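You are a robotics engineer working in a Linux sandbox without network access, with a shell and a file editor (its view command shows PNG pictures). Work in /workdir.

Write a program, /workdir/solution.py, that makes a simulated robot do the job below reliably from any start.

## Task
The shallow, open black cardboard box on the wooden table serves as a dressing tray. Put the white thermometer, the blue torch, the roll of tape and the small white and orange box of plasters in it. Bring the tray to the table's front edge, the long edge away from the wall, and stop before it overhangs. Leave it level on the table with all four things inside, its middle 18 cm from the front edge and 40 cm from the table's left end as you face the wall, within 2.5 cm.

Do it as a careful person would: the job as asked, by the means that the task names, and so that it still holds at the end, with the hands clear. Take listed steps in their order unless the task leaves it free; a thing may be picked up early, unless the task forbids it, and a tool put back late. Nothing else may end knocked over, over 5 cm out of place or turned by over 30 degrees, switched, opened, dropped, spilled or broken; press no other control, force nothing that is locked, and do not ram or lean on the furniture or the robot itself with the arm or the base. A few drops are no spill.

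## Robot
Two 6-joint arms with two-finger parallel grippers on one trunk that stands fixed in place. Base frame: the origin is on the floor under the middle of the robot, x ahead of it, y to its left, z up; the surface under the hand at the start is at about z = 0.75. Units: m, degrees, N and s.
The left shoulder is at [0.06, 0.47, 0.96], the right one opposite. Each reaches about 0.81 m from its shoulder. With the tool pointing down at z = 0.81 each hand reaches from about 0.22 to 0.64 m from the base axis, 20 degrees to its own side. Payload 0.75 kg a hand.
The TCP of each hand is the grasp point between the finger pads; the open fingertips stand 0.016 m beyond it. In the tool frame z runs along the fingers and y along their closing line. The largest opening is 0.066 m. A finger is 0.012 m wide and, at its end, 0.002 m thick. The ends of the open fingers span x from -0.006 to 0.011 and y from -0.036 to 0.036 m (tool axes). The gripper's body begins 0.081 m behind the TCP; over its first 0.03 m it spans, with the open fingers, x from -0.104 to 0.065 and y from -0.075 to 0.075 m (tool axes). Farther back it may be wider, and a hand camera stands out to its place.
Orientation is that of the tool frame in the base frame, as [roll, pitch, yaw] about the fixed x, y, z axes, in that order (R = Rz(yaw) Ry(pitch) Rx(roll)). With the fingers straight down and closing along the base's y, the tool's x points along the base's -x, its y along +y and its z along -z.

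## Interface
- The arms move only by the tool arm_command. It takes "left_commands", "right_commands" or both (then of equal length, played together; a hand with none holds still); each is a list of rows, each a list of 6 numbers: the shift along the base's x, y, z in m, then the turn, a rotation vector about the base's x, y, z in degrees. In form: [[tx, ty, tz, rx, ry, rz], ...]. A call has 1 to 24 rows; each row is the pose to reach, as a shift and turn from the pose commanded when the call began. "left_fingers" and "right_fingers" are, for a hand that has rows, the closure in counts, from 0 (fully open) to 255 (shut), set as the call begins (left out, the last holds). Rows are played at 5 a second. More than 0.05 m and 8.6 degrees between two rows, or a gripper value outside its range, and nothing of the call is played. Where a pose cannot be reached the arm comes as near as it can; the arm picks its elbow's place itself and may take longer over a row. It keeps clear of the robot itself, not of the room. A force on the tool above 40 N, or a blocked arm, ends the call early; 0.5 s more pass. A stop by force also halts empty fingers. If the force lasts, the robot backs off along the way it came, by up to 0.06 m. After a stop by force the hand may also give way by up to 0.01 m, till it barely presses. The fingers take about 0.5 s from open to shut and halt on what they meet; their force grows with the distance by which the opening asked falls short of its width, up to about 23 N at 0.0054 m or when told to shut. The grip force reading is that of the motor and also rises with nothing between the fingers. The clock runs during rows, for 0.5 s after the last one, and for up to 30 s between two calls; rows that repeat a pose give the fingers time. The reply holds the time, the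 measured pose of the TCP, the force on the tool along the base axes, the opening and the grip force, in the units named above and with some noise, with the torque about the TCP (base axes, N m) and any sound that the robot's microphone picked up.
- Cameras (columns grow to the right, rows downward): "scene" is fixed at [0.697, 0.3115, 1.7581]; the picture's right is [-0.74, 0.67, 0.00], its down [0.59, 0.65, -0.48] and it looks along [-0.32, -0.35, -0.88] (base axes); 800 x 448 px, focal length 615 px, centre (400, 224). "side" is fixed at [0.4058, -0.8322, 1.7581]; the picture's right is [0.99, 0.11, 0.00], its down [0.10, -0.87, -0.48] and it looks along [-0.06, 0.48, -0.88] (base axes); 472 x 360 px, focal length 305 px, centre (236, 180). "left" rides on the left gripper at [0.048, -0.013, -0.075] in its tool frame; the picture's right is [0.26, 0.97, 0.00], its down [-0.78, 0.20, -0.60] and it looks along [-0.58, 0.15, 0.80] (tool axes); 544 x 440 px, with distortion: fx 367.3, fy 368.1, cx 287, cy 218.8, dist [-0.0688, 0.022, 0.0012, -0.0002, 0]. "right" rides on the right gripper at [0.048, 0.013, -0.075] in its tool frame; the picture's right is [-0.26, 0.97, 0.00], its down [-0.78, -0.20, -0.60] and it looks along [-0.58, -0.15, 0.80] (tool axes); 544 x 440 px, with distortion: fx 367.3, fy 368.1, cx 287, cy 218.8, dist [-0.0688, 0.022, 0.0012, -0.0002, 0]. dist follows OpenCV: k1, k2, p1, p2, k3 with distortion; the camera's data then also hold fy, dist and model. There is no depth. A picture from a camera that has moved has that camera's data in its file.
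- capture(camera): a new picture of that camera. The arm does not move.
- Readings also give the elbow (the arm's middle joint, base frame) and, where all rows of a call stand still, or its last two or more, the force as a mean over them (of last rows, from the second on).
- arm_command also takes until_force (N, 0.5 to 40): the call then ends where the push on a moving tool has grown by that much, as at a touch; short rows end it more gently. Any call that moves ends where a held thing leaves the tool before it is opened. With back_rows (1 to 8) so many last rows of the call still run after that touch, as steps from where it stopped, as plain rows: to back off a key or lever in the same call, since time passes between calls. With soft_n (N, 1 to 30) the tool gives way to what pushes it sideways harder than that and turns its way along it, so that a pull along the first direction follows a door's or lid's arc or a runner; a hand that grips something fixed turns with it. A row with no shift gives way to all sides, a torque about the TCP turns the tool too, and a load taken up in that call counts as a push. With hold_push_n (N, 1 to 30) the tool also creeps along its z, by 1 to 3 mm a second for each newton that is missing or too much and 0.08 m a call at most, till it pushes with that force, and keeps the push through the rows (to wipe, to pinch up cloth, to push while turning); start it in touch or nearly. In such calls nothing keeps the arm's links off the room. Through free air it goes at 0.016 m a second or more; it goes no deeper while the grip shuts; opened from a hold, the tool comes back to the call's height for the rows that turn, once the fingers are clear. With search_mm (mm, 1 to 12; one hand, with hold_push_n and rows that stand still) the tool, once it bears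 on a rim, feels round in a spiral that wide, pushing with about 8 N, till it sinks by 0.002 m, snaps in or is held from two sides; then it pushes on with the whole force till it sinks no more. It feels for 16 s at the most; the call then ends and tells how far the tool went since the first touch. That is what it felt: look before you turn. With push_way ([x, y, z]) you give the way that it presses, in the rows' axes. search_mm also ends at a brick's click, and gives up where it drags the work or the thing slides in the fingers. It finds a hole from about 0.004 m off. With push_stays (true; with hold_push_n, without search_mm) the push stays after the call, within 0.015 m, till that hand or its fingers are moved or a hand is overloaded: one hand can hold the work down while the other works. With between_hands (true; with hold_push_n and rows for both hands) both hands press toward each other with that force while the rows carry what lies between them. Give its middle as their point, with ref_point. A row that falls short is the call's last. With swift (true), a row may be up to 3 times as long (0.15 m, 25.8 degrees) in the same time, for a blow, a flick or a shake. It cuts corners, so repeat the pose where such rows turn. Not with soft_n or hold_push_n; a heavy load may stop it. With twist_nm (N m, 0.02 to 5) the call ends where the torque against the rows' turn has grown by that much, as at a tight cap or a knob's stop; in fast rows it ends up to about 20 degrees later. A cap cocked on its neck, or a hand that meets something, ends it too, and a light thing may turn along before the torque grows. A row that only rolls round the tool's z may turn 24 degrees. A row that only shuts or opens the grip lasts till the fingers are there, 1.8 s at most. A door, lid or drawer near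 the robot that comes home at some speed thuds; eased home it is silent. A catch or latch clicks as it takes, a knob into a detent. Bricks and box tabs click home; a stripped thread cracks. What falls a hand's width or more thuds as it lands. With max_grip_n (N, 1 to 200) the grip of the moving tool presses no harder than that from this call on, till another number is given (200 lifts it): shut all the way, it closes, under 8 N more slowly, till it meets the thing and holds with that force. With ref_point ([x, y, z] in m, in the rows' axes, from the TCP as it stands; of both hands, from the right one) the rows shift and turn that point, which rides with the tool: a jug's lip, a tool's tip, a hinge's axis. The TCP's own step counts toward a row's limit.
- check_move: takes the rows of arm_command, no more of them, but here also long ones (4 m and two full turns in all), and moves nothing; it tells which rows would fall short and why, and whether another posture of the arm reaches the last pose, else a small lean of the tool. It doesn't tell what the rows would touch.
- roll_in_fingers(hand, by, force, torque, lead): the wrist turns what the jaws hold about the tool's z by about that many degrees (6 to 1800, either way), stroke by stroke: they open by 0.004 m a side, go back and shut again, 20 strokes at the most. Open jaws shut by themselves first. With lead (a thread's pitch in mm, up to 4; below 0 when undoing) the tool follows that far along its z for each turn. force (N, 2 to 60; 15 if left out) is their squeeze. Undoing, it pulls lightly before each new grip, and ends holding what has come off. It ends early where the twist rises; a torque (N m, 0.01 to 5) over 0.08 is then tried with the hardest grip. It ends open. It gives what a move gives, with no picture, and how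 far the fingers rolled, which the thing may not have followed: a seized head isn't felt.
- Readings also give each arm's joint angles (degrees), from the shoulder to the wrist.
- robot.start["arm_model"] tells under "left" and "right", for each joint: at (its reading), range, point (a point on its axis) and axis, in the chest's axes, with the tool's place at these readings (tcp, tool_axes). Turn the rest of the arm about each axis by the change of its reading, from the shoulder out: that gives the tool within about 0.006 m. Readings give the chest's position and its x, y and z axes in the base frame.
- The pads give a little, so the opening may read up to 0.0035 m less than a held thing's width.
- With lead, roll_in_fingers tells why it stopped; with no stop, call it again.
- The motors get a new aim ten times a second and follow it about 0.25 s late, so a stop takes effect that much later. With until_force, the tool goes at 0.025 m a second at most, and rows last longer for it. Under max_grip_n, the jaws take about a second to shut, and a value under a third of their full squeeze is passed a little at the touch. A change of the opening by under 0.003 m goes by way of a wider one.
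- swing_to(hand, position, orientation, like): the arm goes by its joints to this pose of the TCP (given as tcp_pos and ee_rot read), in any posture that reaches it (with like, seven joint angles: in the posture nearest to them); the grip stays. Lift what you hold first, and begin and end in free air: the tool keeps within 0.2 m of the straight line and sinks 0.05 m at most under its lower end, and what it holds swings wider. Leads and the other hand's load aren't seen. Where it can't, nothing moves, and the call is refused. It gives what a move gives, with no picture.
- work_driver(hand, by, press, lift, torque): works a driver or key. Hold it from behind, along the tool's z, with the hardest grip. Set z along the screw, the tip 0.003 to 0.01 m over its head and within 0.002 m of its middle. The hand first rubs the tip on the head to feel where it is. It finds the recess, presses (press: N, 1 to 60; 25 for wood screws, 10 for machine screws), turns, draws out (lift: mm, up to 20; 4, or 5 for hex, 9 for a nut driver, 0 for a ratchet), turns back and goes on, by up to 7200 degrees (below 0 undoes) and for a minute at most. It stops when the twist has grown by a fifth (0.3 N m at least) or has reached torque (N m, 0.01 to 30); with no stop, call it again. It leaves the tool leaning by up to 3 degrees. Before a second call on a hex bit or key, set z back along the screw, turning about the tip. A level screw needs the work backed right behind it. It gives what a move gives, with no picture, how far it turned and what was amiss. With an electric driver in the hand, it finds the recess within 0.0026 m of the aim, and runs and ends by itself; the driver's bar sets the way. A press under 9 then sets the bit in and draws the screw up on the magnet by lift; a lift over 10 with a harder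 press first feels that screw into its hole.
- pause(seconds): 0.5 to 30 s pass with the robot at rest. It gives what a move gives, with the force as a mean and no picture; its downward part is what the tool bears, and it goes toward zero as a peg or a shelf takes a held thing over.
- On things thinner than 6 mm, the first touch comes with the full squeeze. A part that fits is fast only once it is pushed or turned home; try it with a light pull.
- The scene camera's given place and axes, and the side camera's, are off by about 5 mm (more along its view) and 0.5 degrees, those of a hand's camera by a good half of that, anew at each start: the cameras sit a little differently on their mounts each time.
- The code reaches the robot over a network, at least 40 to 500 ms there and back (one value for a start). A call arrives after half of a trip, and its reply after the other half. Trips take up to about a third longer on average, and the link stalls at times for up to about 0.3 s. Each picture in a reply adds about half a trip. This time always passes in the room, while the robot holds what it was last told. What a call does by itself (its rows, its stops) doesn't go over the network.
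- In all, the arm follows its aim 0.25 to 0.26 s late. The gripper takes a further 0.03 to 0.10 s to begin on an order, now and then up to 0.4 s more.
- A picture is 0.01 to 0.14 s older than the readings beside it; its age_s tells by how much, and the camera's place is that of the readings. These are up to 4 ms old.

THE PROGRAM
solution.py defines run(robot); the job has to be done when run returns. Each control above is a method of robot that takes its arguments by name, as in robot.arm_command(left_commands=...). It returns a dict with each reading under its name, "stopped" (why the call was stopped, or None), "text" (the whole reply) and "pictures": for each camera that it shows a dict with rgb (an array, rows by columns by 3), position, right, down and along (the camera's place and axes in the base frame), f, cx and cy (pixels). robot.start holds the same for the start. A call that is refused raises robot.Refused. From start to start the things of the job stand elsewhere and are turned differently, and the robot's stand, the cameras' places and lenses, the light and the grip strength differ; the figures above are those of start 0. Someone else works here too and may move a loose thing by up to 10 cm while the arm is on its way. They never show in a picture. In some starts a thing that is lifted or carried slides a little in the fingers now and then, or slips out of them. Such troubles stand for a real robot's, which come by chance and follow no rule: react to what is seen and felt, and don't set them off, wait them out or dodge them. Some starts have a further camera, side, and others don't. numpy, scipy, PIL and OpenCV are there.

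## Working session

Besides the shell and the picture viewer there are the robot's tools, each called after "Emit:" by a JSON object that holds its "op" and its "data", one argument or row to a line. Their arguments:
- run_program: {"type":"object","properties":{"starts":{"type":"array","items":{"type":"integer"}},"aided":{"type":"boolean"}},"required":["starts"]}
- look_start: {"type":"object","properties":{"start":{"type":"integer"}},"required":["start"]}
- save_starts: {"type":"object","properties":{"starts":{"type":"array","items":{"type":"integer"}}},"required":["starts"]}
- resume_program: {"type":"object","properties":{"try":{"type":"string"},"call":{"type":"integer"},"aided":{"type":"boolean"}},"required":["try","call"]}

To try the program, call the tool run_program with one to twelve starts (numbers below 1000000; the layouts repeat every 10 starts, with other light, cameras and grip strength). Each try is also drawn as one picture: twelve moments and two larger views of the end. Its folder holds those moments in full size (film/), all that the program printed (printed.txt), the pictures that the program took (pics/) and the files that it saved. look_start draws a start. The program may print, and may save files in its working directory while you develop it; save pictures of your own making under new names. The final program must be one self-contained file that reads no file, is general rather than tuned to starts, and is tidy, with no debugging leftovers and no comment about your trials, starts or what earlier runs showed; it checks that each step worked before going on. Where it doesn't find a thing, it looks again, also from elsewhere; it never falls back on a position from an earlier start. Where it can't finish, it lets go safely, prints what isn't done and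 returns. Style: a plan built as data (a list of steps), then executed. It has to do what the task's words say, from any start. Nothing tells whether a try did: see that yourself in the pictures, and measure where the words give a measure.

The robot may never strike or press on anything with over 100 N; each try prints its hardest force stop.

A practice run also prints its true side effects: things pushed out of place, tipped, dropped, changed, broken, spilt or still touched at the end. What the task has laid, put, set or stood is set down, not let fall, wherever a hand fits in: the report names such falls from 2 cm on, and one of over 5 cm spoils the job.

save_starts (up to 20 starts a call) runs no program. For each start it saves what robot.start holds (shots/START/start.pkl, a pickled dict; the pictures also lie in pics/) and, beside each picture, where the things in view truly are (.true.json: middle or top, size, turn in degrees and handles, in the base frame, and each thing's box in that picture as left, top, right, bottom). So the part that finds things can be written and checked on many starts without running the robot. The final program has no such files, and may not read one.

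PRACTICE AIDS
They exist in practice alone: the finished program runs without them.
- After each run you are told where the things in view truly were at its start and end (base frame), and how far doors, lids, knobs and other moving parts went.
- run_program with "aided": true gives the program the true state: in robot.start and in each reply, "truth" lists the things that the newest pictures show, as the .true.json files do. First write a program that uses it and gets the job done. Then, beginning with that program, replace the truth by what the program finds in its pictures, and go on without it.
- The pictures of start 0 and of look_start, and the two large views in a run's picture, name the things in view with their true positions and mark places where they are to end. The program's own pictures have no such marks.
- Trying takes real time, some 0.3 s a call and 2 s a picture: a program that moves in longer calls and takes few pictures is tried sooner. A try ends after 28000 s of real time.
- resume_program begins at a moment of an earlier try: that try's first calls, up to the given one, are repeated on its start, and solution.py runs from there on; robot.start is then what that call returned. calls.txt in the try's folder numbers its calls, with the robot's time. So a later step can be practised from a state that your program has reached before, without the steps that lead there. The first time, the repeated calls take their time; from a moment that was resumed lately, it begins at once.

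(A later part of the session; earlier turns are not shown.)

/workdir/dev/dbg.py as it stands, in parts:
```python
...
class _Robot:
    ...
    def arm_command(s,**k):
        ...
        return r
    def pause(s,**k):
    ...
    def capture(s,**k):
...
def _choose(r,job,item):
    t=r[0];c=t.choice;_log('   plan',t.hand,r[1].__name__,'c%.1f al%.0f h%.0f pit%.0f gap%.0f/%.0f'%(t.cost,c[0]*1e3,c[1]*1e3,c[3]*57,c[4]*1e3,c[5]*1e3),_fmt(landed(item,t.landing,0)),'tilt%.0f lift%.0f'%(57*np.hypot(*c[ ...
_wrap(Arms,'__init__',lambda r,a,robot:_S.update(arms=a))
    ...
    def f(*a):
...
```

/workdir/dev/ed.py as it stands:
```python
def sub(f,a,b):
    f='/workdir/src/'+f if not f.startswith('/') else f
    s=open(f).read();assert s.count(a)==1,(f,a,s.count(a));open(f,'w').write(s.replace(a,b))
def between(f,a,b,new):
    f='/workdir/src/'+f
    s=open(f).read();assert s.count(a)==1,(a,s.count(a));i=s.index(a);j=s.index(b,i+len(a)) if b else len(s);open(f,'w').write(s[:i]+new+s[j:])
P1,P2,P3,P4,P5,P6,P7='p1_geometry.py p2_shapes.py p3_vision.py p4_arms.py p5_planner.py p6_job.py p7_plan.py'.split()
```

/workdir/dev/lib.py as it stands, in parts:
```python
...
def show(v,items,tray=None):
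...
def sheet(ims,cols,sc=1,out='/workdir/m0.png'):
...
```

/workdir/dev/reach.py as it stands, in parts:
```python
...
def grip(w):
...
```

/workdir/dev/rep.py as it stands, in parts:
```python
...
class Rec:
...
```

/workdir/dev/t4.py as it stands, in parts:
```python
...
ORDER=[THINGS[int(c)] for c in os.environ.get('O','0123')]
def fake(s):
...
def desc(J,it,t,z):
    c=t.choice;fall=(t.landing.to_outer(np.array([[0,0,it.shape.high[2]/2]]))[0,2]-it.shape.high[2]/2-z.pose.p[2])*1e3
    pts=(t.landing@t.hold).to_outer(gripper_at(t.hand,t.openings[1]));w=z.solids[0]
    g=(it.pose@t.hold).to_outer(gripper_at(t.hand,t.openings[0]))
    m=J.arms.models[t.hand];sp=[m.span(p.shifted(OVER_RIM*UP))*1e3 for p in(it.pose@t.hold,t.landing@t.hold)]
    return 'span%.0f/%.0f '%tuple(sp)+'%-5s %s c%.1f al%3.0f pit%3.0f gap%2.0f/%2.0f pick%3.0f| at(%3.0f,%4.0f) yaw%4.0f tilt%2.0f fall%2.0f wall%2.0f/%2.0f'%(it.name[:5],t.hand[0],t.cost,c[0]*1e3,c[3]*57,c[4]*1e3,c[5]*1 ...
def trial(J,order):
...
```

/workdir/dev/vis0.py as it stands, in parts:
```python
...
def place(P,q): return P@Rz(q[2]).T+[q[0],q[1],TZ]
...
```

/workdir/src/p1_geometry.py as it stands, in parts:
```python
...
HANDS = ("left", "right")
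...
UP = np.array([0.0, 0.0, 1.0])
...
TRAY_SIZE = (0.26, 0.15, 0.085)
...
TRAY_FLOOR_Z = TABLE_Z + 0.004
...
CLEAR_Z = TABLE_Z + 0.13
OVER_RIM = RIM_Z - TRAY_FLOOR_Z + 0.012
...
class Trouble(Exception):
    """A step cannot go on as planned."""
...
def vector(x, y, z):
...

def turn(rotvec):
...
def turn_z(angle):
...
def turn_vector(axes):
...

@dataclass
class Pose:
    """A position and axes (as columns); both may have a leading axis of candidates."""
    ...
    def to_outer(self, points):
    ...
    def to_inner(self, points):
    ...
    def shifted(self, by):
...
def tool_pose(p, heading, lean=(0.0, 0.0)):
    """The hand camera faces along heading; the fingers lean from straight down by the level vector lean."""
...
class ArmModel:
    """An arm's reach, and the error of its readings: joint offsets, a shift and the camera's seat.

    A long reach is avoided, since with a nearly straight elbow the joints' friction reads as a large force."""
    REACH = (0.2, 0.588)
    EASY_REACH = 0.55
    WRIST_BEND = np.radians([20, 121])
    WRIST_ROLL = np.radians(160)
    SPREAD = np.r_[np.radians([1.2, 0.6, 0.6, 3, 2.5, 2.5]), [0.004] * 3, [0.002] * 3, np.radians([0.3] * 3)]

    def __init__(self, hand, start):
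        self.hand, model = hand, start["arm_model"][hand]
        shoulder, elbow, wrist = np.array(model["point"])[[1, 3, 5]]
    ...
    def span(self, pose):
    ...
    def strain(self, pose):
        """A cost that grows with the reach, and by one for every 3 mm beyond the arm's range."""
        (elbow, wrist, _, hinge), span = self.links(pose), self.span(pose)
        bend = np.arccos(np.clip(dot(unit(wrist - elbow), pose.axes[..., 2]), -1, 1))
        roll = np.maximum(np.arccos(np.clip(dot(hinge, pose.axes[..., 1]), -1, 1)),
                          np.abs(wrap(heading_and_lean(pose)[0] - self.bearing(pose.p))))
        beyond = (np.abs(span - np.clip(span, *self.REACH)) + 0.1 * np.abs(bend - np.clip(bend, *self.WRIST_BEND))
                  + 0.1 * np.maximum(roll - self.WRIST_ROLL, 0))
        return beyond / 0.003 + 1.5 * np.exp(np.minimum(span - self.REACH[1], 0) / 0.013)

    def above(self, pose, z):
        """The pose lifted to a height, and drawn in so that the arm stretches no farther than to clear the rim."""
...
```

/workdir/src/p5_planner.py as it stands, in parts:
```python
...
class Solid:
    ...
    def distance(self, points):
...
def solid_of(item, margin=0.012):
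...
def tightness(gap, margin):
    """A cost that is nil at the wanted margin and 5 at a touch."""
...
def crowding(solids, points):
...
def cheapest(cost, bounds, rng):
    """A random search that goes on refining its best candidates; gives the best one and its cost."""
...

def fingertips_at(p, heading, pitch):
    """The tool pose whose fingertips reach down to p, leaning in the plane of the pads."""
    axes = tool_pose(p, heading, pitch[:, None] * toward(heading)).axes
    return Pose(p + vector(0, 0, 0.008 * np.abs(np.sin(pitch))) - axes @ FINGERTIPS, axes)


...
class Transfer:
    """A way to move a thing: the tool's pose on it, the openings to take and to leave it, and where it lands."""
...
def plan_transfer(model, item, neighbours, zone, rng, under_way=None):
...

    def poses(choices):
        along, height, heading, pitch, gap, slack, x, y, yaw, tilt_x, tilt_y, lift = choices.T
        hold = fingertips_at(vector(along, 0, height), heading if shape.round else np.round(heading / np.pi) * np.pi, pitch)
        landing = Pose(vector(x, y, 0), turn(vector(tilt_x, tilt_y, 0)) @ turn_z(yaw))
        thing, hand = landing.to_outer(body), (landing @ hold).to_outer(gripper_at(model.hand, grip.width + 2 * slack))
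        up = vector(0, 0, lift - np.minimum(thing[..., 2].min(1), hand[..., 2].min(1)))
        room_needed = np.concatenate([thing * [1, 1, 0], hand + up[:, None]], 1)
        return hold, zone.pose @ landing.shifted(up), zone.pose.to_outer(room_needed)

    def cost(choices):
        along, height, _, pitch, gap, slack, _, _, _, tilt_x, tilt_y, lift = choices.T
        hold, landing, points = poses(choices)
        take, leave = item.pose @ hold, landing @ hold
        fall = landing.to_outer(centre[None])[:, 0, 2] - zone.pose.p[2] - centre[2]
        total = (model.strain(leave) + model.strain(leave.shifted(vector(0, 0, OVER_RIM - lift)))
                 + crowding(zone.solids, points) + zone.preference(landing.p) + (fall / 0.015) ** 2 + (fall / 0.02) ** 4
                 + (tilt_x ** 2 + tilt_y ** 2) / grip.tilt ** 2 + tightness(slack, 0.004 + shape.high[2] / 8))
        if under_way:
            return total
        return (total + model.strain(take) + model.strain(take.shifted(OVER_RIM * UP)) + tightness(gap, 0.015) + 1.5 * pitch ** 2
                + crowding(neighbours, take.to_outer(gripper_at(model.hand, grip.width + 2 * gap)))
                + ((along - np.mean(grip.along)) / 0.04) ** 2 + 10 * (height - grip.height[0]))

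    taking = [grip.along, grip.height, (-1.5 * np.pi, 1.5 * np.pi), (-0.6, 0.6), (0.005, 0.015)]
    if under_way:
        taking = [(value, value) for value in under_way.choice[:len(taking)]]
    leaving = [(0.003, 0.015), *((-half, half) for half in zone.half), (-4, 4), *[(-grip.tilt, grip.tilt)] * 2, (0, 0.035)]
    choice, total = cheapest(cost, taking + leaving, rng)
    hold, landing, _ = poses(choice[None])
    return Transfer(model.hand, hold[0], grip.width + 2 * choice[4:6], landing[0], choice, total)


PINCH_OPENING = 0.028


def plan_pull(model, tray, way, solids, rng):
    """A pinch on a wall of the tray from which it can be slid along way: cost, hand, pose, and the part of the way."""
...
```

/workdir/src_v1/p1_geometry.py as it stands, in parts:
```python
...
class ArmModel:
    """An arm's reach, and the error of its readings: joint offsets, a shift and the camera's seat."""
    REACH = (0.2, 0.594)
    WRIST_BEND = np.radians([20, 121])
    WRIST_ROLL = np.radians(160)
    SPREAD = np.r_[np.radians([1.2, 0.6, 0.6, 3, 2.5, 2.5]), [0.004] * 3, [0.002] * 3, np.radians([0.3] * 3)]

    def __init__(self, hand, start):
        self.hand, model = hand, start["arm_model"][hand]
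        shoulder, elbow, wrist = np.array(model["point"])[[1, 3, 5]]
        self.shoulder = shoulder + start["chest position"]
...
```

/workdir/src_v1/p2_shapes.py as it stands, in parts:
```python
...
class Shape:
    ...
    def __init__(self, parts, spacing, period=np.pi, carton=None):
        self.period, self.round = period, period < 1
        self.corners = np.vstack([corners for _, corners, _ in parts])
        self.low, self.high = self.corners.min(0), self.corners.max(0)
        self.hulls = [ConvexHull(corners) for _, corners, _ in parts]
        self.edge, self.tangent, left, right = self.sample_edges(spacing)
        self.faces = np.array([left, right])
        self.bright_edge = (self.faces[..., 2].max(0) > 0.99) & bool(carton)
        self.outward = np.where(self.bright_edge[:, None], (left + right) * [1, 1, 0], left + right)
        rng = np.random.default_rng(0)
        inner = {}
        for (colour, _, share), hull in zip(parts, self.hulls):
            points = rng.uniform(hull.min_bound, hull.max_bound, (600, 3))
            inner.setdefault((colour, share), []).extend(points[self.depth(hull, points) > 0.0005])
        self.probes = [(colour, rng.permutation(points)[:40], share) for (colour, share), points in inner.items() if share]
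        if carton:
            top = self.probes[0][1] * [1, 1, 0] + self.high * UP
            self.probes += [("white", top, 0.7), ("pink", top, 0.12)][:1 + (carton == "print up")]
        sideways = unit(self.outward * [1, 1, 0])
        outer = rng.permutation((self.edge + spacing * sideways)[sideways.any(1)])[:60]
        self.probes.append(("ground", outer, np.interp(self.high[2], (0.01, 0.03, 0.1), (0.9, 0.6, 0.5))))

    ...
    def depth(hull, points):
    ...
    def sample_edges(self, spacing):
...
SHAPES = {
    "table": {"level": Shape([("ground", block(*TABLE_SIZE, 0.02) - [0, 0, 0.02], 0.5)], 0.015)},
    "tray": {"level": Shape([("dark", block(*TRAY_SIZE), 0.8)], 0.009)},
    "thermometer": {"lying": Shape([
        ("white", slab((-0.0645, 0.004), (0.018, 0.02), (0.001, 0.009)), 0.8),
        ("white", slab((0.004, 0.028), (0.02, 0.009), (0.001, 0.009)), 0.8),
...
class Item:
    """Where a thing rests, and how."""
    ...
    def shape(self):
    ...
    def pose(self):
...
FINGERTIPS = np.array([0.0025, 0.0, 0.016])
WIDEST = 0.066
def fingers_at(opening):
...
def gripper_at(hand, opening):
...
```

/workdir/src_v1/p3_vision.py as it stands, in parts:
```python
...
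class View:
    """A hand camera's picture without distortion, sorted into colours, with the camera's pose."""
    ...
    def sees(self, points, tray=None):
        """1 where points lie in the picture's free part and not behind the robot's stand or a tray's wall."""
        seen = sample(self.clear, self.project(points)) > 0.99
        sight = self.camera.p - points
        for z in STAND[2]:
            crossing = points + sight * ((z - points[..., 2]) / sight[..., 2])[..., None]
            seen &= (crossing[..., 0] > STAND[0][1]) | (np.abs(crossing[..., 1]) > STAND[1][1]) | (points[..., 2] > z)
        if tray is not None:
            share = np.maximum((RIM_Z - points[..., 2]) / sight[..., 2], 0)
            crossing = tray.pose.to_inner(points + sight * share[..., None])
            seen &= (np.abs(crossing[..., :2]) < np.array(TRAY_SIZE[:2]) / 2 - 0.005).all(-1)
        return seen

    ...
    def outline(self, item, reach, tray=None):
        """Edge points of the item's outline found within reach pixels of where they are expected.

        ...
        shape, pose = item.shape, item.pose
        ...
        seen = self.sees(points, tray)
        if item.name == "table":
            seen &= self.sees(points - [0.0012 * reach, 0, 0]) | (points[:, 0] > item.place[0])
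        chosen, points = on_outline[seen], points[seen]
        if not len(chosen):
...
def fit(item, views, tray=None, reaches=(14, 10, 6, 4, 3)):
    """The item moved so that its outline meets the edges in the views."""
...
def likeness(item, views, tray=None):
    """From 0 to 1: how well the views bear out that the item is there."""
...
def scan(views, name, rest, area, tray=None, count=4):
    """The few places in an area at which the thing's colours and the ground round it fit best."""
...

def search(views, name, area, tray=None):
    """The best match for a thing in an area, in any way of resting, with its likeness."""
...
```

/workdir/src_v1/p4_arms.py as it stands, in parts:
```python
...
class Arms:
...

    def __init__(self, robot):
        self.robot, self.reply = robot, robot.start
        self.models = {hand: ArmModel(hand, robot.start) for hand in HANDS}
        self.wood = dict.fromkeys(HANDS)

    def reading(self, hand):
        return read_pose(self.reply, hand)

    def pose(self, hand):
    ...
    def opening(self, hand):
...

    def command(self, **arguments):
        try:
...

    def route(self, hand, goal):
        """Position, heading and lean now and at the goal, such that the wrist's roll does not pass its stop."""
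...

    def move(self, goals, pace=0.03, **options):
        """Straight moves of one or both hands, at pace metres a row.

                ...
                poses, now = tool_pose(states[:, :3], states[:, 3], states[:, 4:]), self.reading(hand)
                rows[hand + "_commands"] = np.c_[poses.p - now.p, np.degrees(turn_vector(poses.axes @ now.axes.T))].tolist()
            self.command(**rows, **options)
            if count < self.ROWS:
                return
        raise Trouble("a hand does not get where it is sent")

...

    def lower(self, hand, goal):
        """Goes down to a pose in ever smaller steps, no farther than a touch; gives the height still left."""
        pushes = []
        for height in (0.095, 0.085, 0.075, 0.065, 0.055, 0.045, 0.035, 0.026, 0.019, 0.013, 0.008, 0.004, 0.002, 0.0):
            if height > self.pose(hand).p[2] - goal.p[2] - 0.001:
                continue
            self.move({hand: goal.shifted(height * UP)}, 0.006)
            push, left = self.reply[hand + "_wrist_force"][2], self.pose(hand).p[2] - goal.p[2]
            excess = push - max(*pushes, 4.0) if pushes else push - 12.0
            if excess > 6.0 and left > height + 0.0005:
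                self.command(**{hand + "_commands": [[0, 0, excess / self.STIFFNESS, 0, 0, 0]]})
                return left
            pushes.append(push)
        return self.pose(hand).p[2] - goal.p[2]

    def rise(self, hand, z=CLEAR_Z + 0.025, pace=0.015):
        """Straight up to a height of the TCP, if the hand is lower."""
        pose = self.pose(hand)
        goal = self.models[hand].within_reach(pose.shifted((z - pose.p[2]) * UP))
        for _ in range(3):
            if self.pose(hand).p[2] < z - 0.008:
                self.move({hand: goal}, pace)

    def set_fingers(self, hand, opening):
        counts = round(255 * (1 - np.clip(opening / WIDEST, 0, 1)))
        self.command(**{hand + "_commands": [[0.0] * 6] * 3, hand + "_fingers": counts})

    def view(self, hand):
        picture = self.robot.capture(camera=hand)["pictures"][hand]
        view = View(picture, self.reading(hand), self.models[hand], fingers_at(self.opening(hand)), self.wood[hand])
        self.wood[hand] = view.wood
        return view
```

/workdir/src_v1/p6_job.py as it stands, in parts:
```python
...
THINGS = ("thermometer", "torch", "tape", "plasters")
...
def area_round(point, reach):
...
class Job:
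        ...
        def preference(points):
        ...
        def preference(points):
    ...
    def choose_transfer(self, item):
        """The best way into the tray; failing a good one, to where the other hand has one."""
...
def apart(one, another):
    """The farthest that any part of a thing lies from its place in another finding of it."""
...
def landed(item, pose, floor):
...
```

```bash
cd /workdir/dev; python3 - <<'E'
from ed import *
sub(P1,'REACH = (0.2, 0.588)','REACH = (0.2, 0.594)')
sub(P1,'1.5 * np.exp(np.minimum(span - self.REACH[1], 0) / 0.013)','1.2 * np.exp(np.minimum(span - self.REACH[1], 0) / 0.016)')
sub(P5,'(fall / 0.015) ** 2 + (fall / 0.02) ** 4','(fall / 0.014) ** 2')
E
cat > t5.py <<'E'
from t4 import *
def layout(k):
    g=np.random.default_rng(k);J=fake(k%10);front=g.choice([.15,.2,.25,.25]);J.table.place[0]=front+.35
    J.tray.place[:2]=front+g.uniform(.27,.345),g.uniform(-.06,.1)
    J.items={}
    for n,ys in zip(THINGS,((-.36,-.1),(.07,.35),(-.36,-.04),(-.13,.1))):
        while 1:
            it=Item(n,list(SHAPES[n])[0],np.array([front+g.uniform(.025,.25),g.uniform(*ys),g.uniform(-3.14,3.14)]))
            P=it.pose.to_outer(it.shape.edge)*[1,1,0]+[0,0,.751]
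            if min(s.distance(P).min() for s in [solid_of(J.tray)]+[solid_of(i) for i in J.items.values()])>.012 and P[:,0].min()>max(.195,front-.01): break
        J.items[n]=it
    return J
def quiet(J,order):
    todo=list(order);k=0;o=[];fails=0
    while todo and fails<4:
        n=todo.pop(0)
        try:
            t,z=J.choose_transfer(J.items[n]);Z=z(n,t.hand);it=J.items[n]
            fall=(t.landing.to_outer(np.array([[0,0,it.shape.high[2]/2]]))[0,2]-it.shape.high[2]/2-Z.pose.p[2])*1e3
            o.append('%s%s%s%.1f/%.0f'%(n[:2],t.hand[0].upper(),'>' if z==J.relay_zone else ':',t.cost,fall))
            J.items[n]=landed(it,t.landing,Z.pose.p[2])
            if z==J.relay_zone: todo.insert(0,n)
        except Trouble as e: o.append(n[:2]+'XX');todo.append(n);fails+=1
    return o,todo
if __name__=='__main__':
  for k in range(*map(int,sys.argv[1:])):
    t0=time.time();J=layout(k);o,todo=quiet(J,ORDER)
    c=min(plan_pull(m,J.tray,J.goal-J.tray.pose.p,[solid_of(i) for i in J.items.values()],J.rng)[0] for m in J.arms.models.values())
    print(k,(J.tray.place[:2]*1e3).round(),*o,'pull%.1f'%c,'FAIL' if todo else '','t%.0f'%(time.time()-t0),flush=True)
E
(timeout 560 python3 t5.py 0 20 > /tmp/a & timeout 560 python3 t5.py 20 40 > /tmp/b; wait); cat /tmp/a /tmp/b | sort -t'[' -k2
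```

```text
38 [439.  55.] thR:0.7/5 toL:0.9/2 taR:1.4/6 plL:0.5/4 pull-0.2  t10
27 [444. -41.] thR:0.2/0 toL:1.0/5 taR:0.3/1 plL:0.5/1 pull-0.2  t9
14 [447.  52.] thR:0.6/2 toL:0.3/1 taR:1.1/2 plL:0.6/1 pull-0.2  t8
30 [452. -45.] thR:0.3/1 toL:1.3/2 taR:0.2/0 plL:1.4/1 pull-0.1  t11
35 [454.  90.] thR:1.8/9 toL:0.2/0 taR:2.2/9 plR:1.0/7 pull0.3  t8
11 [457.  36.] thR:0.5/1 toL:0.7/4 taR:1.1/4 plL:0.5/1 pull-0.1  t11
23 [468. -39.] thXX toL:0.9/2 taR:0.1/0 plR:0.6/0 thXX thXX thXX pull-0.0 FAIL t25
37 [470. -49.] thR:0.2/0 toL:6.0/3 taR:0.5/1 plR:0.3/0 pull-0.2  t16
34 [485. -21.] thR:0.3/2 toL:1.1/5 taR:0.6/2 plR:0.4/2 pull-0.0  t8
9 [492.  37.] thR:1.3/8 toL:0.5/2 taR:1.7/8 plR:0.7/1 pull0.8  t7
6 [496.  -1.] thR:0.8/4 toL:1.1/2 taR:1.5/6 plL:0.7/7 pull0.3  t8
24 [500.  32.] thR:1.8/11 toL:0.6/1 taR:2.0/9 plR:0.8/7 pull0.2  t7
36 [500.  83.] thR>0.0/0 thL:0.2/1 toL:0.8/1 taR>0.0/0 taL:0.7/2 plL:0.7/6 pull-0.2  t19
21 [515.  54.] thR>0.0/0 thL:0.4/2 toL:1.5/2 taR>0.0/0 taL:1.2/6 plR:0.7/2 pull-0.1  t20
25 [520. -25.] thR:0.6/4 toL:1.5/5 taR:0.9/4 plR:0.8/2 pull0.2  t8
31 [525.  48.] thR>0.2/1 thL:0.5/2 toL:2.9/11 taR:2.6/8 plR:0.8/1 pull-0.0  t18
17 [532.  29.] thR:2.5/11 toL:1.0/4 taL:2.8/13 plL:0.7/2 pull-0.0  t14
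22 [535. -46.] thR:0.8/6 toL:3.4/10 taR:1.5/7 plR:0.5/0 pull0.0  t12
10 [536.  73.] thR>0.1/1 thL:0.6/2 toL:2.5/13 taR>0.1/0 taL:1.5/9 plL:1.0/1 pull0.3  t19
3 [538.  68.] thR>0.0/0 thL:0.5/3 toL:1.6/8 taR>0.1/0 taL:0.9/3 plR:0.7/1 pull0.6  t18
26 [538. -49.] thR:0.8/6 toL>0.1/0 toR:1.7/5 taR:1.0/4 plL:0.7/2 pull0.5  t13
0 [540. -53.] thR:0.6/3 toL:3.6/13 taR:0.9/4 plR:0.7/5 pull0.2  t11
1 [541. -37.] thR:0.8/4 toL:3.2/10 taR:1.1/3 plR:0.9/7 pull0.2  t13
2 [542.  70.] thR>1.5/2 thL:1.4/3 toL:3.3/12 taR>0.1/0 taL:0.7/2 plL:0.5/2 pull0.1  t29
16 [552. -45.] thR:1.0/2 toL>0.4/1 toR:2.4/7 taR:2.4/6 plL:0.7/1 pull0.6  t13
20 [555. -41.] thR:1.2/3 toL>0.1/1 toR:1.9/5 taR:3.5/13 plR:0.7/7 pull0.3  t19
29 [558.  23.] thR:4.1/17 toL:1.6/5 taL:3.2/13 plL:0.9/6 pull-0.0  t17
4 [558.  96.] thR>0.1/1 thL:0.5/2 toL:2.7/13 taL:2.6/10 plL:0.7/7 pull0.4  t22
39 [560. -38.] thR:1.4/6 toL:3.9/15 taR:1.8/4 plR:0.8/4 pull0.6  t16
32 [563.   0.] thR:2.9/12 toL:3.1/12 taR:3.7/15 plL:0.9/1 pull0.3  t16
33 [563.  85.] thR>0.2/1 thL:0.7/6 toL:3.4/14 taR>0.2/1 taL:1.2/6 plR:1.2/2 pull0.6  t22
18 [574. -15.] thR:2.6/10 toL:3.7/14 taR:3.3/7 plR:0.9/1 pull0.6  t21
15 [581.  -5.] thR:3.6/16 toL:4.5/17 taR:5.8/20 plR:1.4/7 pull0.6  t21
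5 [581.  22.] thR>0.4/1 thL:3.0/11 toL:3.9/11 taR:4.9/18 plR:1.1/7 pull0.9  t28
13 [584.  70.] thR>0.9/3 thL:1.7/9 toL:2.5/8 taR>0.4/1 taL:2.0/10 plR:1.2/2 pull0.7  t20
28 [586.  63.] thR>0.0/0 thL:2.0/11 toL:3.1/10 taR>0.1/0 taL:2.8/13 plR:1.1/2 pull0.5  t25
7 [587.  64.] thR>0.7/0 thL:1.8/10 toL:2.6/8 taR>0.4/1 taL:3.8/13 plR:1.2/3 pull0.7  t27
19 [589. -16.] thR:3.9/17 toL:4.8/18 taR:3.9/14 plL:1.1/7 pull0.3  t19
12 [591. -30.] thR:3.1/13 toL:6.7/21 taR:3.5/13 plR:1.0/1 pull0.5  t22
8 [594.  -9.] thR:5.0/19 toL:5.3/20 taR:4.5/21 plR:1.0/7 pull0.9  t15
```

```bash
cd /workdir/dev; python3 - <<'E'
from ed import *
between(P5,'def fingertips_at','@dataclass\nclass Grip','''def fingertips_at(p, heading, pitch, roll=0.0, opening=0.0):
    """The tool pose whose fingertips reach down to p; it leans in the plane of the pads and across it."""
    axes = tool_pose(p, heading, (turn_z(heading) @ vector(pitch, roll, 0)[..., None])[..., 0]).axes
    return Pose(p + vector(0, 0, 0.008 * np.abs(np.sin(pitch)) + opening / 2 * np.abs(np.sin(roll))) - axes @ FINGERTIPS, axes)


''')
between(P5,'    def poses(choices):\n        along, height, heading','PINCH_OPENING = ','''    def poses(choices):
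        along, height, heading, pitch, roll, gap, slack, x, y, yaw, tilt_x, tilt_y, lift = choices.T
        heading = heading if shape.round else np.round(heading / np.pi) * np.pi
        hold = fingertips_at(vector(along, 0, height), heading, pitch, roll, grip.width + 2 * gap)
        landing = Pose(vector(x, y, 0), turn(vector(tilt_x, tilt_y, 0)) @ turn_z(yaw))
        thing, hand = landing.to_outer(body), (landing @ hold).to_outer(gripper_at(model.hand, grip.width + 2 * slack))
        up = vector(0, 0, lift - np.minimum(thing[..., 2].min(1), hand[..., 2].min(1)))
        room_needed = np.concatenate([thing * [1, 1, 0], hand + up[:, None]], 1)
        return hold, zone.pose @ landing.shifted(up), zone.pose.to_outer(room_needed)

    def cost(choices):
        along, height, _, pitch, roll, gap, slack, _, _, _, tilt_x, tilt_y, lift = choices.T
        hold, landing, room_needed = poses(choices)
        take, leave = item.pose @ hold, landing @ hold
        fall = landing.to_outer(centre[None])[:, 0, 2] - zone.pose.p[2] - centre[2]
        total = (model.strain(leave) + model.strain(leave.shifted(vector(0, 0, OVER_RIM - lift)))
                 + crowding(zone.solids, room_needed) + zone.preference(landing.p) + (fall / 0.014) ** 2
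                 + (tilt_x ** 2 + tilt_y ** 2) / grip.tilt ** 2 + tightness(slack, 0.004 + shape.high[2] / 8))
        if under_way:
            return total
        return (total + model.strain(take) + model.strain(take.shifted(OVER_RIM * UP)) + tightness(gap, 0.015)
                + crowding(neighbours, take.to_outer(gripper_at(model.hand, grip.width + 2 * gap)))
                + 1.5 * pitch ** 2 + 3 * np.abs(roll) / grip.tilt
                + ((along - np.mean(grip.along)) / 0.04) ** 2 + 10 * (height - grip.height[0]))

    tilts = -grip.tilt, grip.tilt
    taking = [grip.along, grip.height, (-1.5 * np.pi, 1.5 * np.pi), (-0.6, 0.6), 0.7 * np.array(tilts), (0.005, 0.015)]
    if under_way:
        taking = [(value, value) for value in under_way.choice[:len(taking)]]
    leaving = [(0.003, 0.015), *((-half, half) for half in zone.half), (-4, 4), tilts, tilts, (0, 0.035)]
    choice, total = cheapest(cost, taking + leaving, rng)
    hold, landing, _ = poses(choice[None])
    return Transfer(model.hand, hold[0], grip.width + 2 * choice[5:7], landing[0], choice, total)


''')
sub('/workdir/dev/t4.py',"pit%3.0f gap","pit%3.0f/%3.0f gap")
sub('/workdir/dev/t4.py',"c[3]*57,c[4]*1e3,c[5]*1e3","c[3]*57,c[4]*57,c[5]*1e3,c[6]*1e3")
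sub('/workdir/dev/t4.py',"c[9:11]","c[10:12]")
sub('/workdir/dev/dbg.py',"pit%.0f gap","pit%.0f/%.0f gap")
sub('/workdir/dev/dbg.py',"c[3]*57,c[4]*1e3,c[5]*1e3","c[3]*57,c[4]*57,c[5]*1e3,c[6]*1e3")
sub('/workdir/dev/dbg.py',"c[9:11]),c[11]","c[10:12]),c[12]")
E
cat > q.py <<'E'
from t5 import *
for k in (23,37):
    J=layout(k);print({n:i.place*[1e3,1e3,57] for n,i in J.items.items()});trial(J,THINGS)
E
(python3 q.py >/tmp/a & python3 t4.py 0 2 9 > /tmp/b; wait); cat /tmp/a /tmp/b | cut -c1-200
```

```text
{'thermometer': array([ 220.4, -303.3,   77.5]), 'torch': array([280.9, 186.3, -54. ]), 'tape': array([ 262.5, -187.1,   65.7]), 'plasters': array([ 315.6,   40.8, -172.5])}
   span352/547 therm r c4.4 al  0 pit 29/-14 gap 7/ 8 pick  7| at( -8,   2) yaw -52 tilt 3 fall 3 wall12/17 
   span427/569 torch l c1.3 al -0 pit-14/  0 gap10/ 8 pick 10| at( 18,  52) yaw 113 tilt 6 fall 3 wall 9/ 9 
   span365/538 tape  r c0.1 al  0 pit -1/  0 gap15/ 6 pick 26| at(  0, -79) yaw   2 tilt 2 fall 1 wall14/30 
   span560/492 plast r c0.7 al -1 pit 21/ -0 gap13/14 pick 67| at(-32, -58) yaw-120 tilt 0 fall 3 wall12/13 
   pull right c-0.0 [-73.5  13.9  73.4] [-138.1  -10.6    0. ] [-138.1  -10.6    0. ] [0.  4.1]
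{'thermometer': array([ 333.1, -277.1,  -17.9]), 'torch': array([230.1, 106.2,  74.5]), 'tape': array([ 218.3, -269.6,   73.7]), 'plasters': array([316.9, -38.2, 176.4])}
   span328/531 therm r c0.2 al-20 pit -4/  0 gap15/ 5 pick 26| at( -5, -48) yaw  85 tilt 0 fall 1 wall14/14 
   span384/553 torch l c3.8 al  9 pit 21/-10 gap 8/ 7 pick  8| at( -0,  55) yaw-180 tilt 2 fall 4 wall 7/ 7 
   span304/544 tape  r c0.3 al  0 pit 14/  0 gap13/ 7 pick 17| at( 31, -56) yaw-102 tilt 1 fall 1 wall15/24 
   span528/551 plast r c0.6 al  4 pit -3/  0 gap14/14 pick 72| at(-39, -80) yaw  85 tilt 0 fall 6 wall11/11 
   pull right c-0.2 [-73.5  -4.3  73.4] [-139.6   -1.     0. ] [-139.6   -1.     0. ] [0.  4.3]
0
   span478/568 therm r c1.3 al-16 pit-12/  0 gap11/ 5 pick 11| at(  0, -69) yaw   0 tilt 2 fall 7 wall 8/ 7 
   span402/572 torch l c1.1 al-14 pit-15/ -0 gap14/ 8 pick 48| at(  6,  52) yaw -89 tilt 7 fall 5 wall11/10 
   span463/573 tape  r c2.6 al  0 pit 16/  5 gap12/ 7 pick 20| at(-26, -32) yaw -95 tilt 9 fall 7 wall10/28 
   span556/555 plast l c0.8 al  2 pit 23/ -0 gap14/13 pick 87| at(-33,  80) yaw  91 tilt 0 fall 1 wall12/12 
   pull right c0.2 [-73.5 -14.9  73.9] [-93.   1.   0.] [-93.   1.   0.] [ 0. 19.]
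   t 16
2
   span344/581 therm r c1.9 al-29 pit 11/  0 gap13/ 4 pick 36| at( -3, -48) yaw  90 tilt10 fall 8 wall10/14 
   span353/534 torch l c0.4 al-24 pit 22/ -0 gap15/ 8 pick101| at(-211,  -1) yaw-109 tilt 2 fall 1 wall39/101 RELAY
   span577/585 torch r c4.7 al-17 pit -6/  5 gap 9/ 6 pick 14| at( 34, -52) yaw  86 tilt12 fall13 wall 8/ 8 
   span521/582 tape  r c3.8 al  0 pit  8/  5 gap10/ 6 pick 17| at(-39, -51) yaw-138 tilt 5 fall15 wall 7/15 
   span496/555 plast l c0.8 al -2 pit 32/  0 gap13/15 pick 55| at(-24,  80) yaw -46 tilt 0 fall 1 wall13/13 
   pull right c0.2 [-73.5 -20.4  73.9] [-138.   -8.    0.] [-138.   -8.    0.] [ 0.  19.1]
   t 32
9
   span313/554 therm r c1.4 al-35 pit-16/  1 gap10/ 5 pick 10| at(  1, -30) yaw  84 tilt 4 fall 4 wall12/32 
   span360/563 torch l c1.6 al-14 pit 21/ -0 gap15/ 7 pick 66| at(  0,  58) yaw 180 tilt 5 fall 7 wall 7/ 7 
   span424/565 tape  r c0.9 al  0 pit 21/ -0 gap13/ 6 pick114| at( 41, -53) yaw -81 tilt 5 fall 4 wall11/13 
   span547/556 plast r c1.8 al  6 pit-10/ -0 gap 7/13 pick  7| at(-36, -80) yaw -89 tilt 0 fall 3 wall11/12 
   pull right c0.5 [-73.5  -1.8  73.8] [-121.  -87.    0.] [-121.  -87.    0.] [ 0.  11.2]
   t 7
```

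```bash
cd /workdir/dev; python3 - <<'E'
from ed import *
between(P4,'    def __init__(self, robot):','    def reading(','''    def __init__(self, robot):
        self.robot, self.reply = robot, robot.start
        self.models = {hand: ArmModel(hand, robot.start) for hand in HANDS}
        self.wood = dict.fromkeys(HANDS)
        self.stops_in_a_row = 0
        self.at_rest = True

''')
between(P4,'    def command(self','    def route(','''    def command(self, rows, **options):
        """Plays each hand's rows; False if the friction of a stretched arm cut them short."""
        stretched = any(self.models[hand].span(self.pose(hand).shifted(np.array(shift[:3]))) > ArmModel.EASY_REACH
                        for hand in rows for shift in (rows[hand][0], rows[hand][-1]))
        self.reply = self.robot.arm_command(**{hand + "_commands": rows[hand] for hand in rows}, **options)
        self.at_rest, stopped = False, self.reply["stopped"]
        self.stops_in_a_row = self.stops_in_a_row + 1 if stopped else 0
        if stopped and not (stretched and "force on the tool" in stopped and self.stops_in_a_row < 4):
            raise Trouble(f"a move was stopped ({stopped})")
        return not stopped

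''')
sub(P4,'def move(self, goals, pace=0.03, **options):','def move(self, goals, pace=0.03):')
sub(P4,'''                rows[hand + "_commands"] = np.c_[poses.p - now.p, np.degrees(turn_vector(poses.axes @ now.axes.T))].tolist()
            self.command(**rows, **options)
            if count < self.ROWS:
                return
''','''                rows[hand] = np.c_[poses.p - now.p, np.degrees(turn_vector(poses.axes @ now.axes.T))].tolist()
            if not self.command(rows):
                pace /= 2
            elif count < self.ROWS:
                return
''')
between(P4,'    def lower(self',None,'''    def lower(self, hand, goal):
        """Goes down to a pose in ever smaller steps, no farther than a touch; gives the height still left."""
        pushes = []
        for height in (0.095, 0.085, 0.075, 0.065, 0.055, 0.045, 0.035, 0.026, 0.019, 0.013, 0.008, 0.004, 0.002, 0.0):
            if height > self.pose(hand).p[2] - goal.p[2] - 0.001:
                continue
            self.move({hand: goal.shifted(height * UP)}, 0.006)
            push, left = self.reply[hand + "_wrist_force"][2], self.pose(hand).p[2] - goal.p[2]
            excess = push - max(*pushes, 4.0) if pushes else push - 12.0
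            if excess > (6.0 if height else 2.0) and left > height + 0.0005:
                self.command({hand: [[0, 0, (push - 2.0) / self.STIFFNESS, 0, 0, 0]]})
                return left
            pushes.append(push)
        return self.pose(hand).p[2] - goal.p[2]

    def rise(self, hand, z=CLEAR_Z + 0.025, pace=0.015):
        """Straight up to a height of the TCP, if the hand is lower."""
        goal = self.models[hand].above(self.pose(hand), z)
        for _ in range(3):
            if self.pose(hand).p[2] < z - 0.008:
                self.move({hand: goal}, pace)

    def set_fingers(self, hand, opening, force=20):
        counts = round(255 * (1 - np.clip(opening / WIDEST, 0, 1)))
        while not self.command({hand: [[0.0] * 6] * (3 if opening else 8)}, max_grip_n=force, **{hand + "_fingers": counts}):
            pass

    def view(self, hand):
        if not self.at_rest:
            self.reply, self.at_rest = self.robot.pause(seconds=0.8), True
        picture = self.robot.capture(camera=hand)["pictures"][hand]
        view = View(picture, self.reading(hand), self.models[hand], fingers_at(self.opening(hand)), self.wood[hand])
        self.wood[hand] = view.wood
        return view
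''')
E
cat > tb.py <<'E'
# in-tray recognition benchmark
from pv import *
def cases(d):
    X=Rec(d);s=int(d.split('start')[1])
    for k,r in enumerate(X.R['recs']):
        if len(r['views'])==4 and r['item'][0]=='tray' and r['reach']>.2:
            tray=Item(*r['found']);w=X.R['views'][r['views'][0]];T=w['T']
            g=tray.place[:2]-T['tray'][0][:2]
            its=[Item(n,list(SHAPES[n])[0],np.r_[T[n][0][:2]+g,np.radians(T[n][1])],TRAY_FLOOR_Z) for n in THINGS if (np.abs(tray.pose.to_inner(T[n][0][None])[0,:2])<[.13,.075]).all()]
            yield X,k,tray,its,[X.view(i) for i in r['views']]
if __name__=='__main__':
    ims=[]
    for d in sys.argv[1:]:
        for X,k,tray,its,V in cases(d):
            F=[fit(i,V,tray) for i in its]
            ims+=[show(v,F+[tray]) for v in V];break
    sheet(ims,4,.85)
E
python3 tb.py 009_start1 009_start3 009_start6
```

```text
(no output)
```

View /workdir/m0.png

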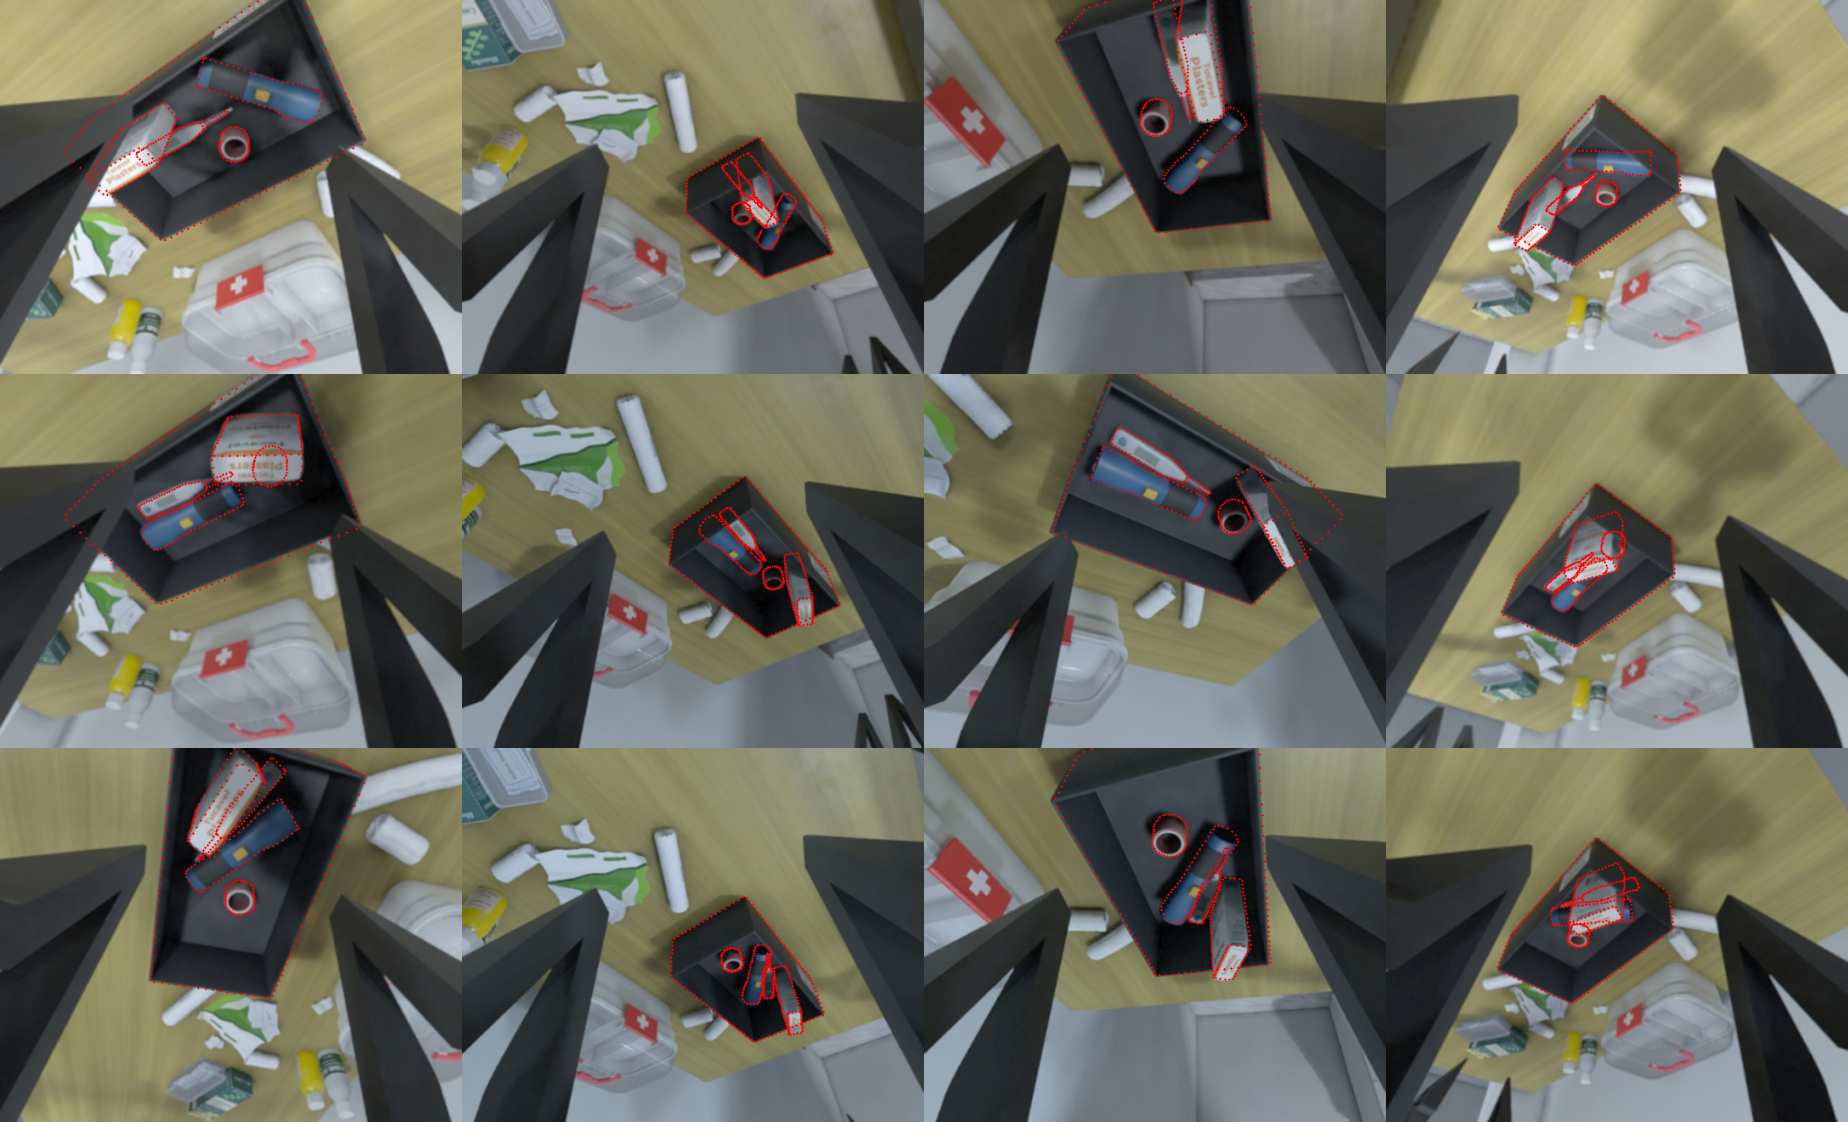

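```bash
cd /workdir/dev; python3 - <<'E'
from ed import *
sub(P2,'''        self.edge, self.tangent, left, right = self.sample_edges(spacing)
''','''        self.edge, self.tangent, left, right = self.sample_edges(spacing)
        self.dark_edge = np.any([(self.depth(hull, self.edge) > -0.001) & (colour == "dark")
                                 for (colour, _, _), hull in zip(parts, self.hulls)], 0)
''')
sub(P3,'''        if item.name == "table":
            seen &=''','''        if tray is not None:
            seen &= ~shape.dark_edge[on_outline]
        if item.name == "table":
            seen &=''')
between(P3,'def search(',None,'''def plausibility(item, tray):
    """Less than one for an unusual way of resting, and nil for a thing that would reach through the tray's wall."""
    if tray is not None:
        beyond = (np.abs(tray.pose.to_inner(item.pose.to_outer(item.shape.edge))[:, :2]) - np.array(TRAY_SIZE[:2]) / 2).max(1)
        if beyond.max() > 0.006 if item.in_tray else beyond.min() < -0.01:
            return 0.0
    return 1.0 if item.rest == next(iter(SHAPES[item.name])) else 0.8


def search(views, name, area, tray=None, inside=False):
    """The best match for a thing in an area, beside the tray or inside it, with its likeness."""
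    holder = tray if inside else None
    items = [fit(guess, views, holder) for rest in SHAPES[name] for guess in scan(views, name, rest, area, holder)]
    merits = [likeness(item, views, holder) * plausibility(item, tray) for item in items]
    return items[int(np.argmax(merits))], max(merits)
''')
E
cat > tb2.py <<'E'
from tb import *
def apart2(a,b): return apart(a,b)
res=[]
for d in sys.argv[1:]:
    for X,k,tray,its,V in cases(d):
        for it in its:
            o=''
            for sel in([0,1],[2,3],[0,1,2,3]):
                W=[V[i] for i in sel];g=fit(it,W,tray);m=likeness(g,W,tray)
                C=[fit(c,W,tray) for rest in SHAPES[it.name] for c in scan(W,it.name,rest,area_round(tray.place,.13),tray)]
                M=np.array([likeness(c,W,tray)*plausibility(c,tray) for c in C]);ok=np.array([apart(c,it)<.02 for c in C])
                o+=' | %.2f(%2.0f) s%.2f w%.2f%s'%(m,apart(g,it)*1e3,(M*ok).max(),(M*~ok).max(),'!' if (M*~ok).max()>m else ' ')
            print(d[-1],it.name[:5].ljust(5),o,flush=True)
        break
E
(python3 tb2.py 009_start{1,2,3,4} > /tmp/a & python3 tb2.py 009_start{5,6,7,9} > /tmp/b; wait); cat /tmp/a /tmp/b | sort -k2,2 -s
```

```text
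1 plast  | 0.76( 4) s0.77 w0.40  | 0.70( 4) s0.72 w0.37  | 0.77( 4) s0.76 w0.27 
2 plast  | 0.61( 1) s0.61 w0.00  | 0.63( 2) s0.63 w0.25  | 0.64( 1) s0.63 w0.25 
3 plast  | 0.62( 2) s0.63 w0.20  | 0.53( 2) s0.70 w0.54! | 0.68( 1) s0.68 w0.26 
4 plast  | 0.40( 6) s0.43 w0.27  | 0.20( 2) s0.33 w0.47! | 0.46( 4) s0.49 w0.28 
5 plast  | 0.67( 6) s0.65 w0.42  | 0.74( 4) s0.53 w0.51  | 0.68( 3) s0.67 w0.26 
6 plast  | 0.51( 1) s0.50 w0.25  | 0.55( 2) s0.55 w0.34  | 0.58( 1) s0.58 w0.35 
7 plast  | 0.51( 4) s0.41 w0.28  | 0.57( 2) s0.57 w0.38  | 0.51( 4) s0.50 w0.36 
9 plast  | 0.71( 4) s0.72 w0.46  | 0.78( 2) s0.78 w0.42  | 0.78( 1) s0.78 w0.37 
1 tape   | 0.43( 3) s0.51 w0.37  | 0.63( 1) s0.63 w0.46  | 0.57( 2) s0.55 w0.44 
2 tape   | 0.67( 1) s0.65 w0.59  | 0.66( 1) s0.66 w0.50  | 0.69( 1) s0.69 w0.53 
3 tape   | 0.09( 9) s0.21 w0.14! | 0.12( 1) s0.12 w0.14! | 0.16( 3) s0.11 w0.07 
4 tape   | 0.39( 6) s0.28 w0.29  | 0.58( 5) s0.39 w0.47  | 0.42( 5) s0.28 w0.32 
5 tape   | 0.47( 1) s0.58 w0.48! | 0.53( 1) s0.53 w0.57! | 0.52( 1) s0.50 w0.46 
6 tape   | 0.57( 1) s0.57 w0.47  | 0.65( 2) s0.63 w0.44  | 0.67( 2) s0.66 w0.49 
7 tape   | 0.03( 6) s0.00 w0.20! | 0.07( 5) s0.09 w0.26! | 0.04( 1) s0.00 w0.17!
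9 tape   | 0.43( 3) s0.43 w0.39  | 0.43( 2) s0.42 w0.36  | 0.46( 2) s0.44 w0.43 
1 therm  | 0.34( 6) s0.42 w0.27  | 0.50( 8) s0.50 w0.27  | 0.50( 8) s0.50 w0.23 
2 therm  | 0.60( 4) s0.60 w0.00  | 0.55( 3) s0.56 w0.21  | 0.59( 2) s0.62 w0.29 
3 therm  | 0.54(11) s0.53 w0.18  | 0.49( 3) s0.49 w0.23  | 0.52( 3) s0.52 w0.09 
4 therm  | 0.00( 6) s0.00 w0.20! | 0.00( 3) s0.00 w0.30! | 0.00( 2) s0.00 w0.26!
5 therm  | 0.37( 9) s0.00 w0.08  | 0.54( 4) s0.54 w0.19  | 0.48( 5) s0.48 w0.18 
6 therm  | 0.15(18) s0.00 w0.14  | 0.16( 3) s0.00 w0.15  | 0.17( 4) s0.00 w0.19!
7 therm  | 0.76( 1) s0.76 w0.43  | 0.67( 4) s0.67 w0.42  | 0.77( 1) s0.77 w0.47 
9 therm  | 0.86( 5) s0.87 w0.51  | 0.82( 2) s0.81 w0.45  | 0.84( 4) s0.84 w0.54 
1 torch  | 0.53( 2) s0.00 w0.00  | 0.57( 2) s0.57 w0.00  | 0.58( 2) s0.58 w0.00 
2 torch  | 0.48( 8) s0.47 w0.22  | 0.38( 5) s0.37 w0.25  | 0.44( 5) s0.43 w0.00 
3 torch  | 0.64( 2) s0.66 w0.00  | 0.69( 3) s0.00 w0.00  | 0.75( 3) s0.00 w0.00 
4 torch  | 0.67( 6) s0.67 w0.30  | 0.73( 3) s0.73 w0.41  | 0.67( 4) s0.67 w0.39 
5 torch  | 0.27(10) s0.19 w0.00  | 0.43( 6) s0.00 w0.00  | 0.39( 8) s0.40 w0.36 
6 torch  | 0.24( 1) s0.25 w0.00  | 0.31( 3) s0.00 w0.00  | 0.32( 1) s0.32 w0.00 
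7 torch  | 0.66( 1) s0.55 w0.00  | 0.60( 4) s0.59 w0.35  | 0.64( 2) s0.64 w0.45 
9 torch  | 0.69( 4) s0.72 w0.00  | 0.72( 4) s0.76 w0.00  | 0.71( 4) s0.77 w0.00 
```

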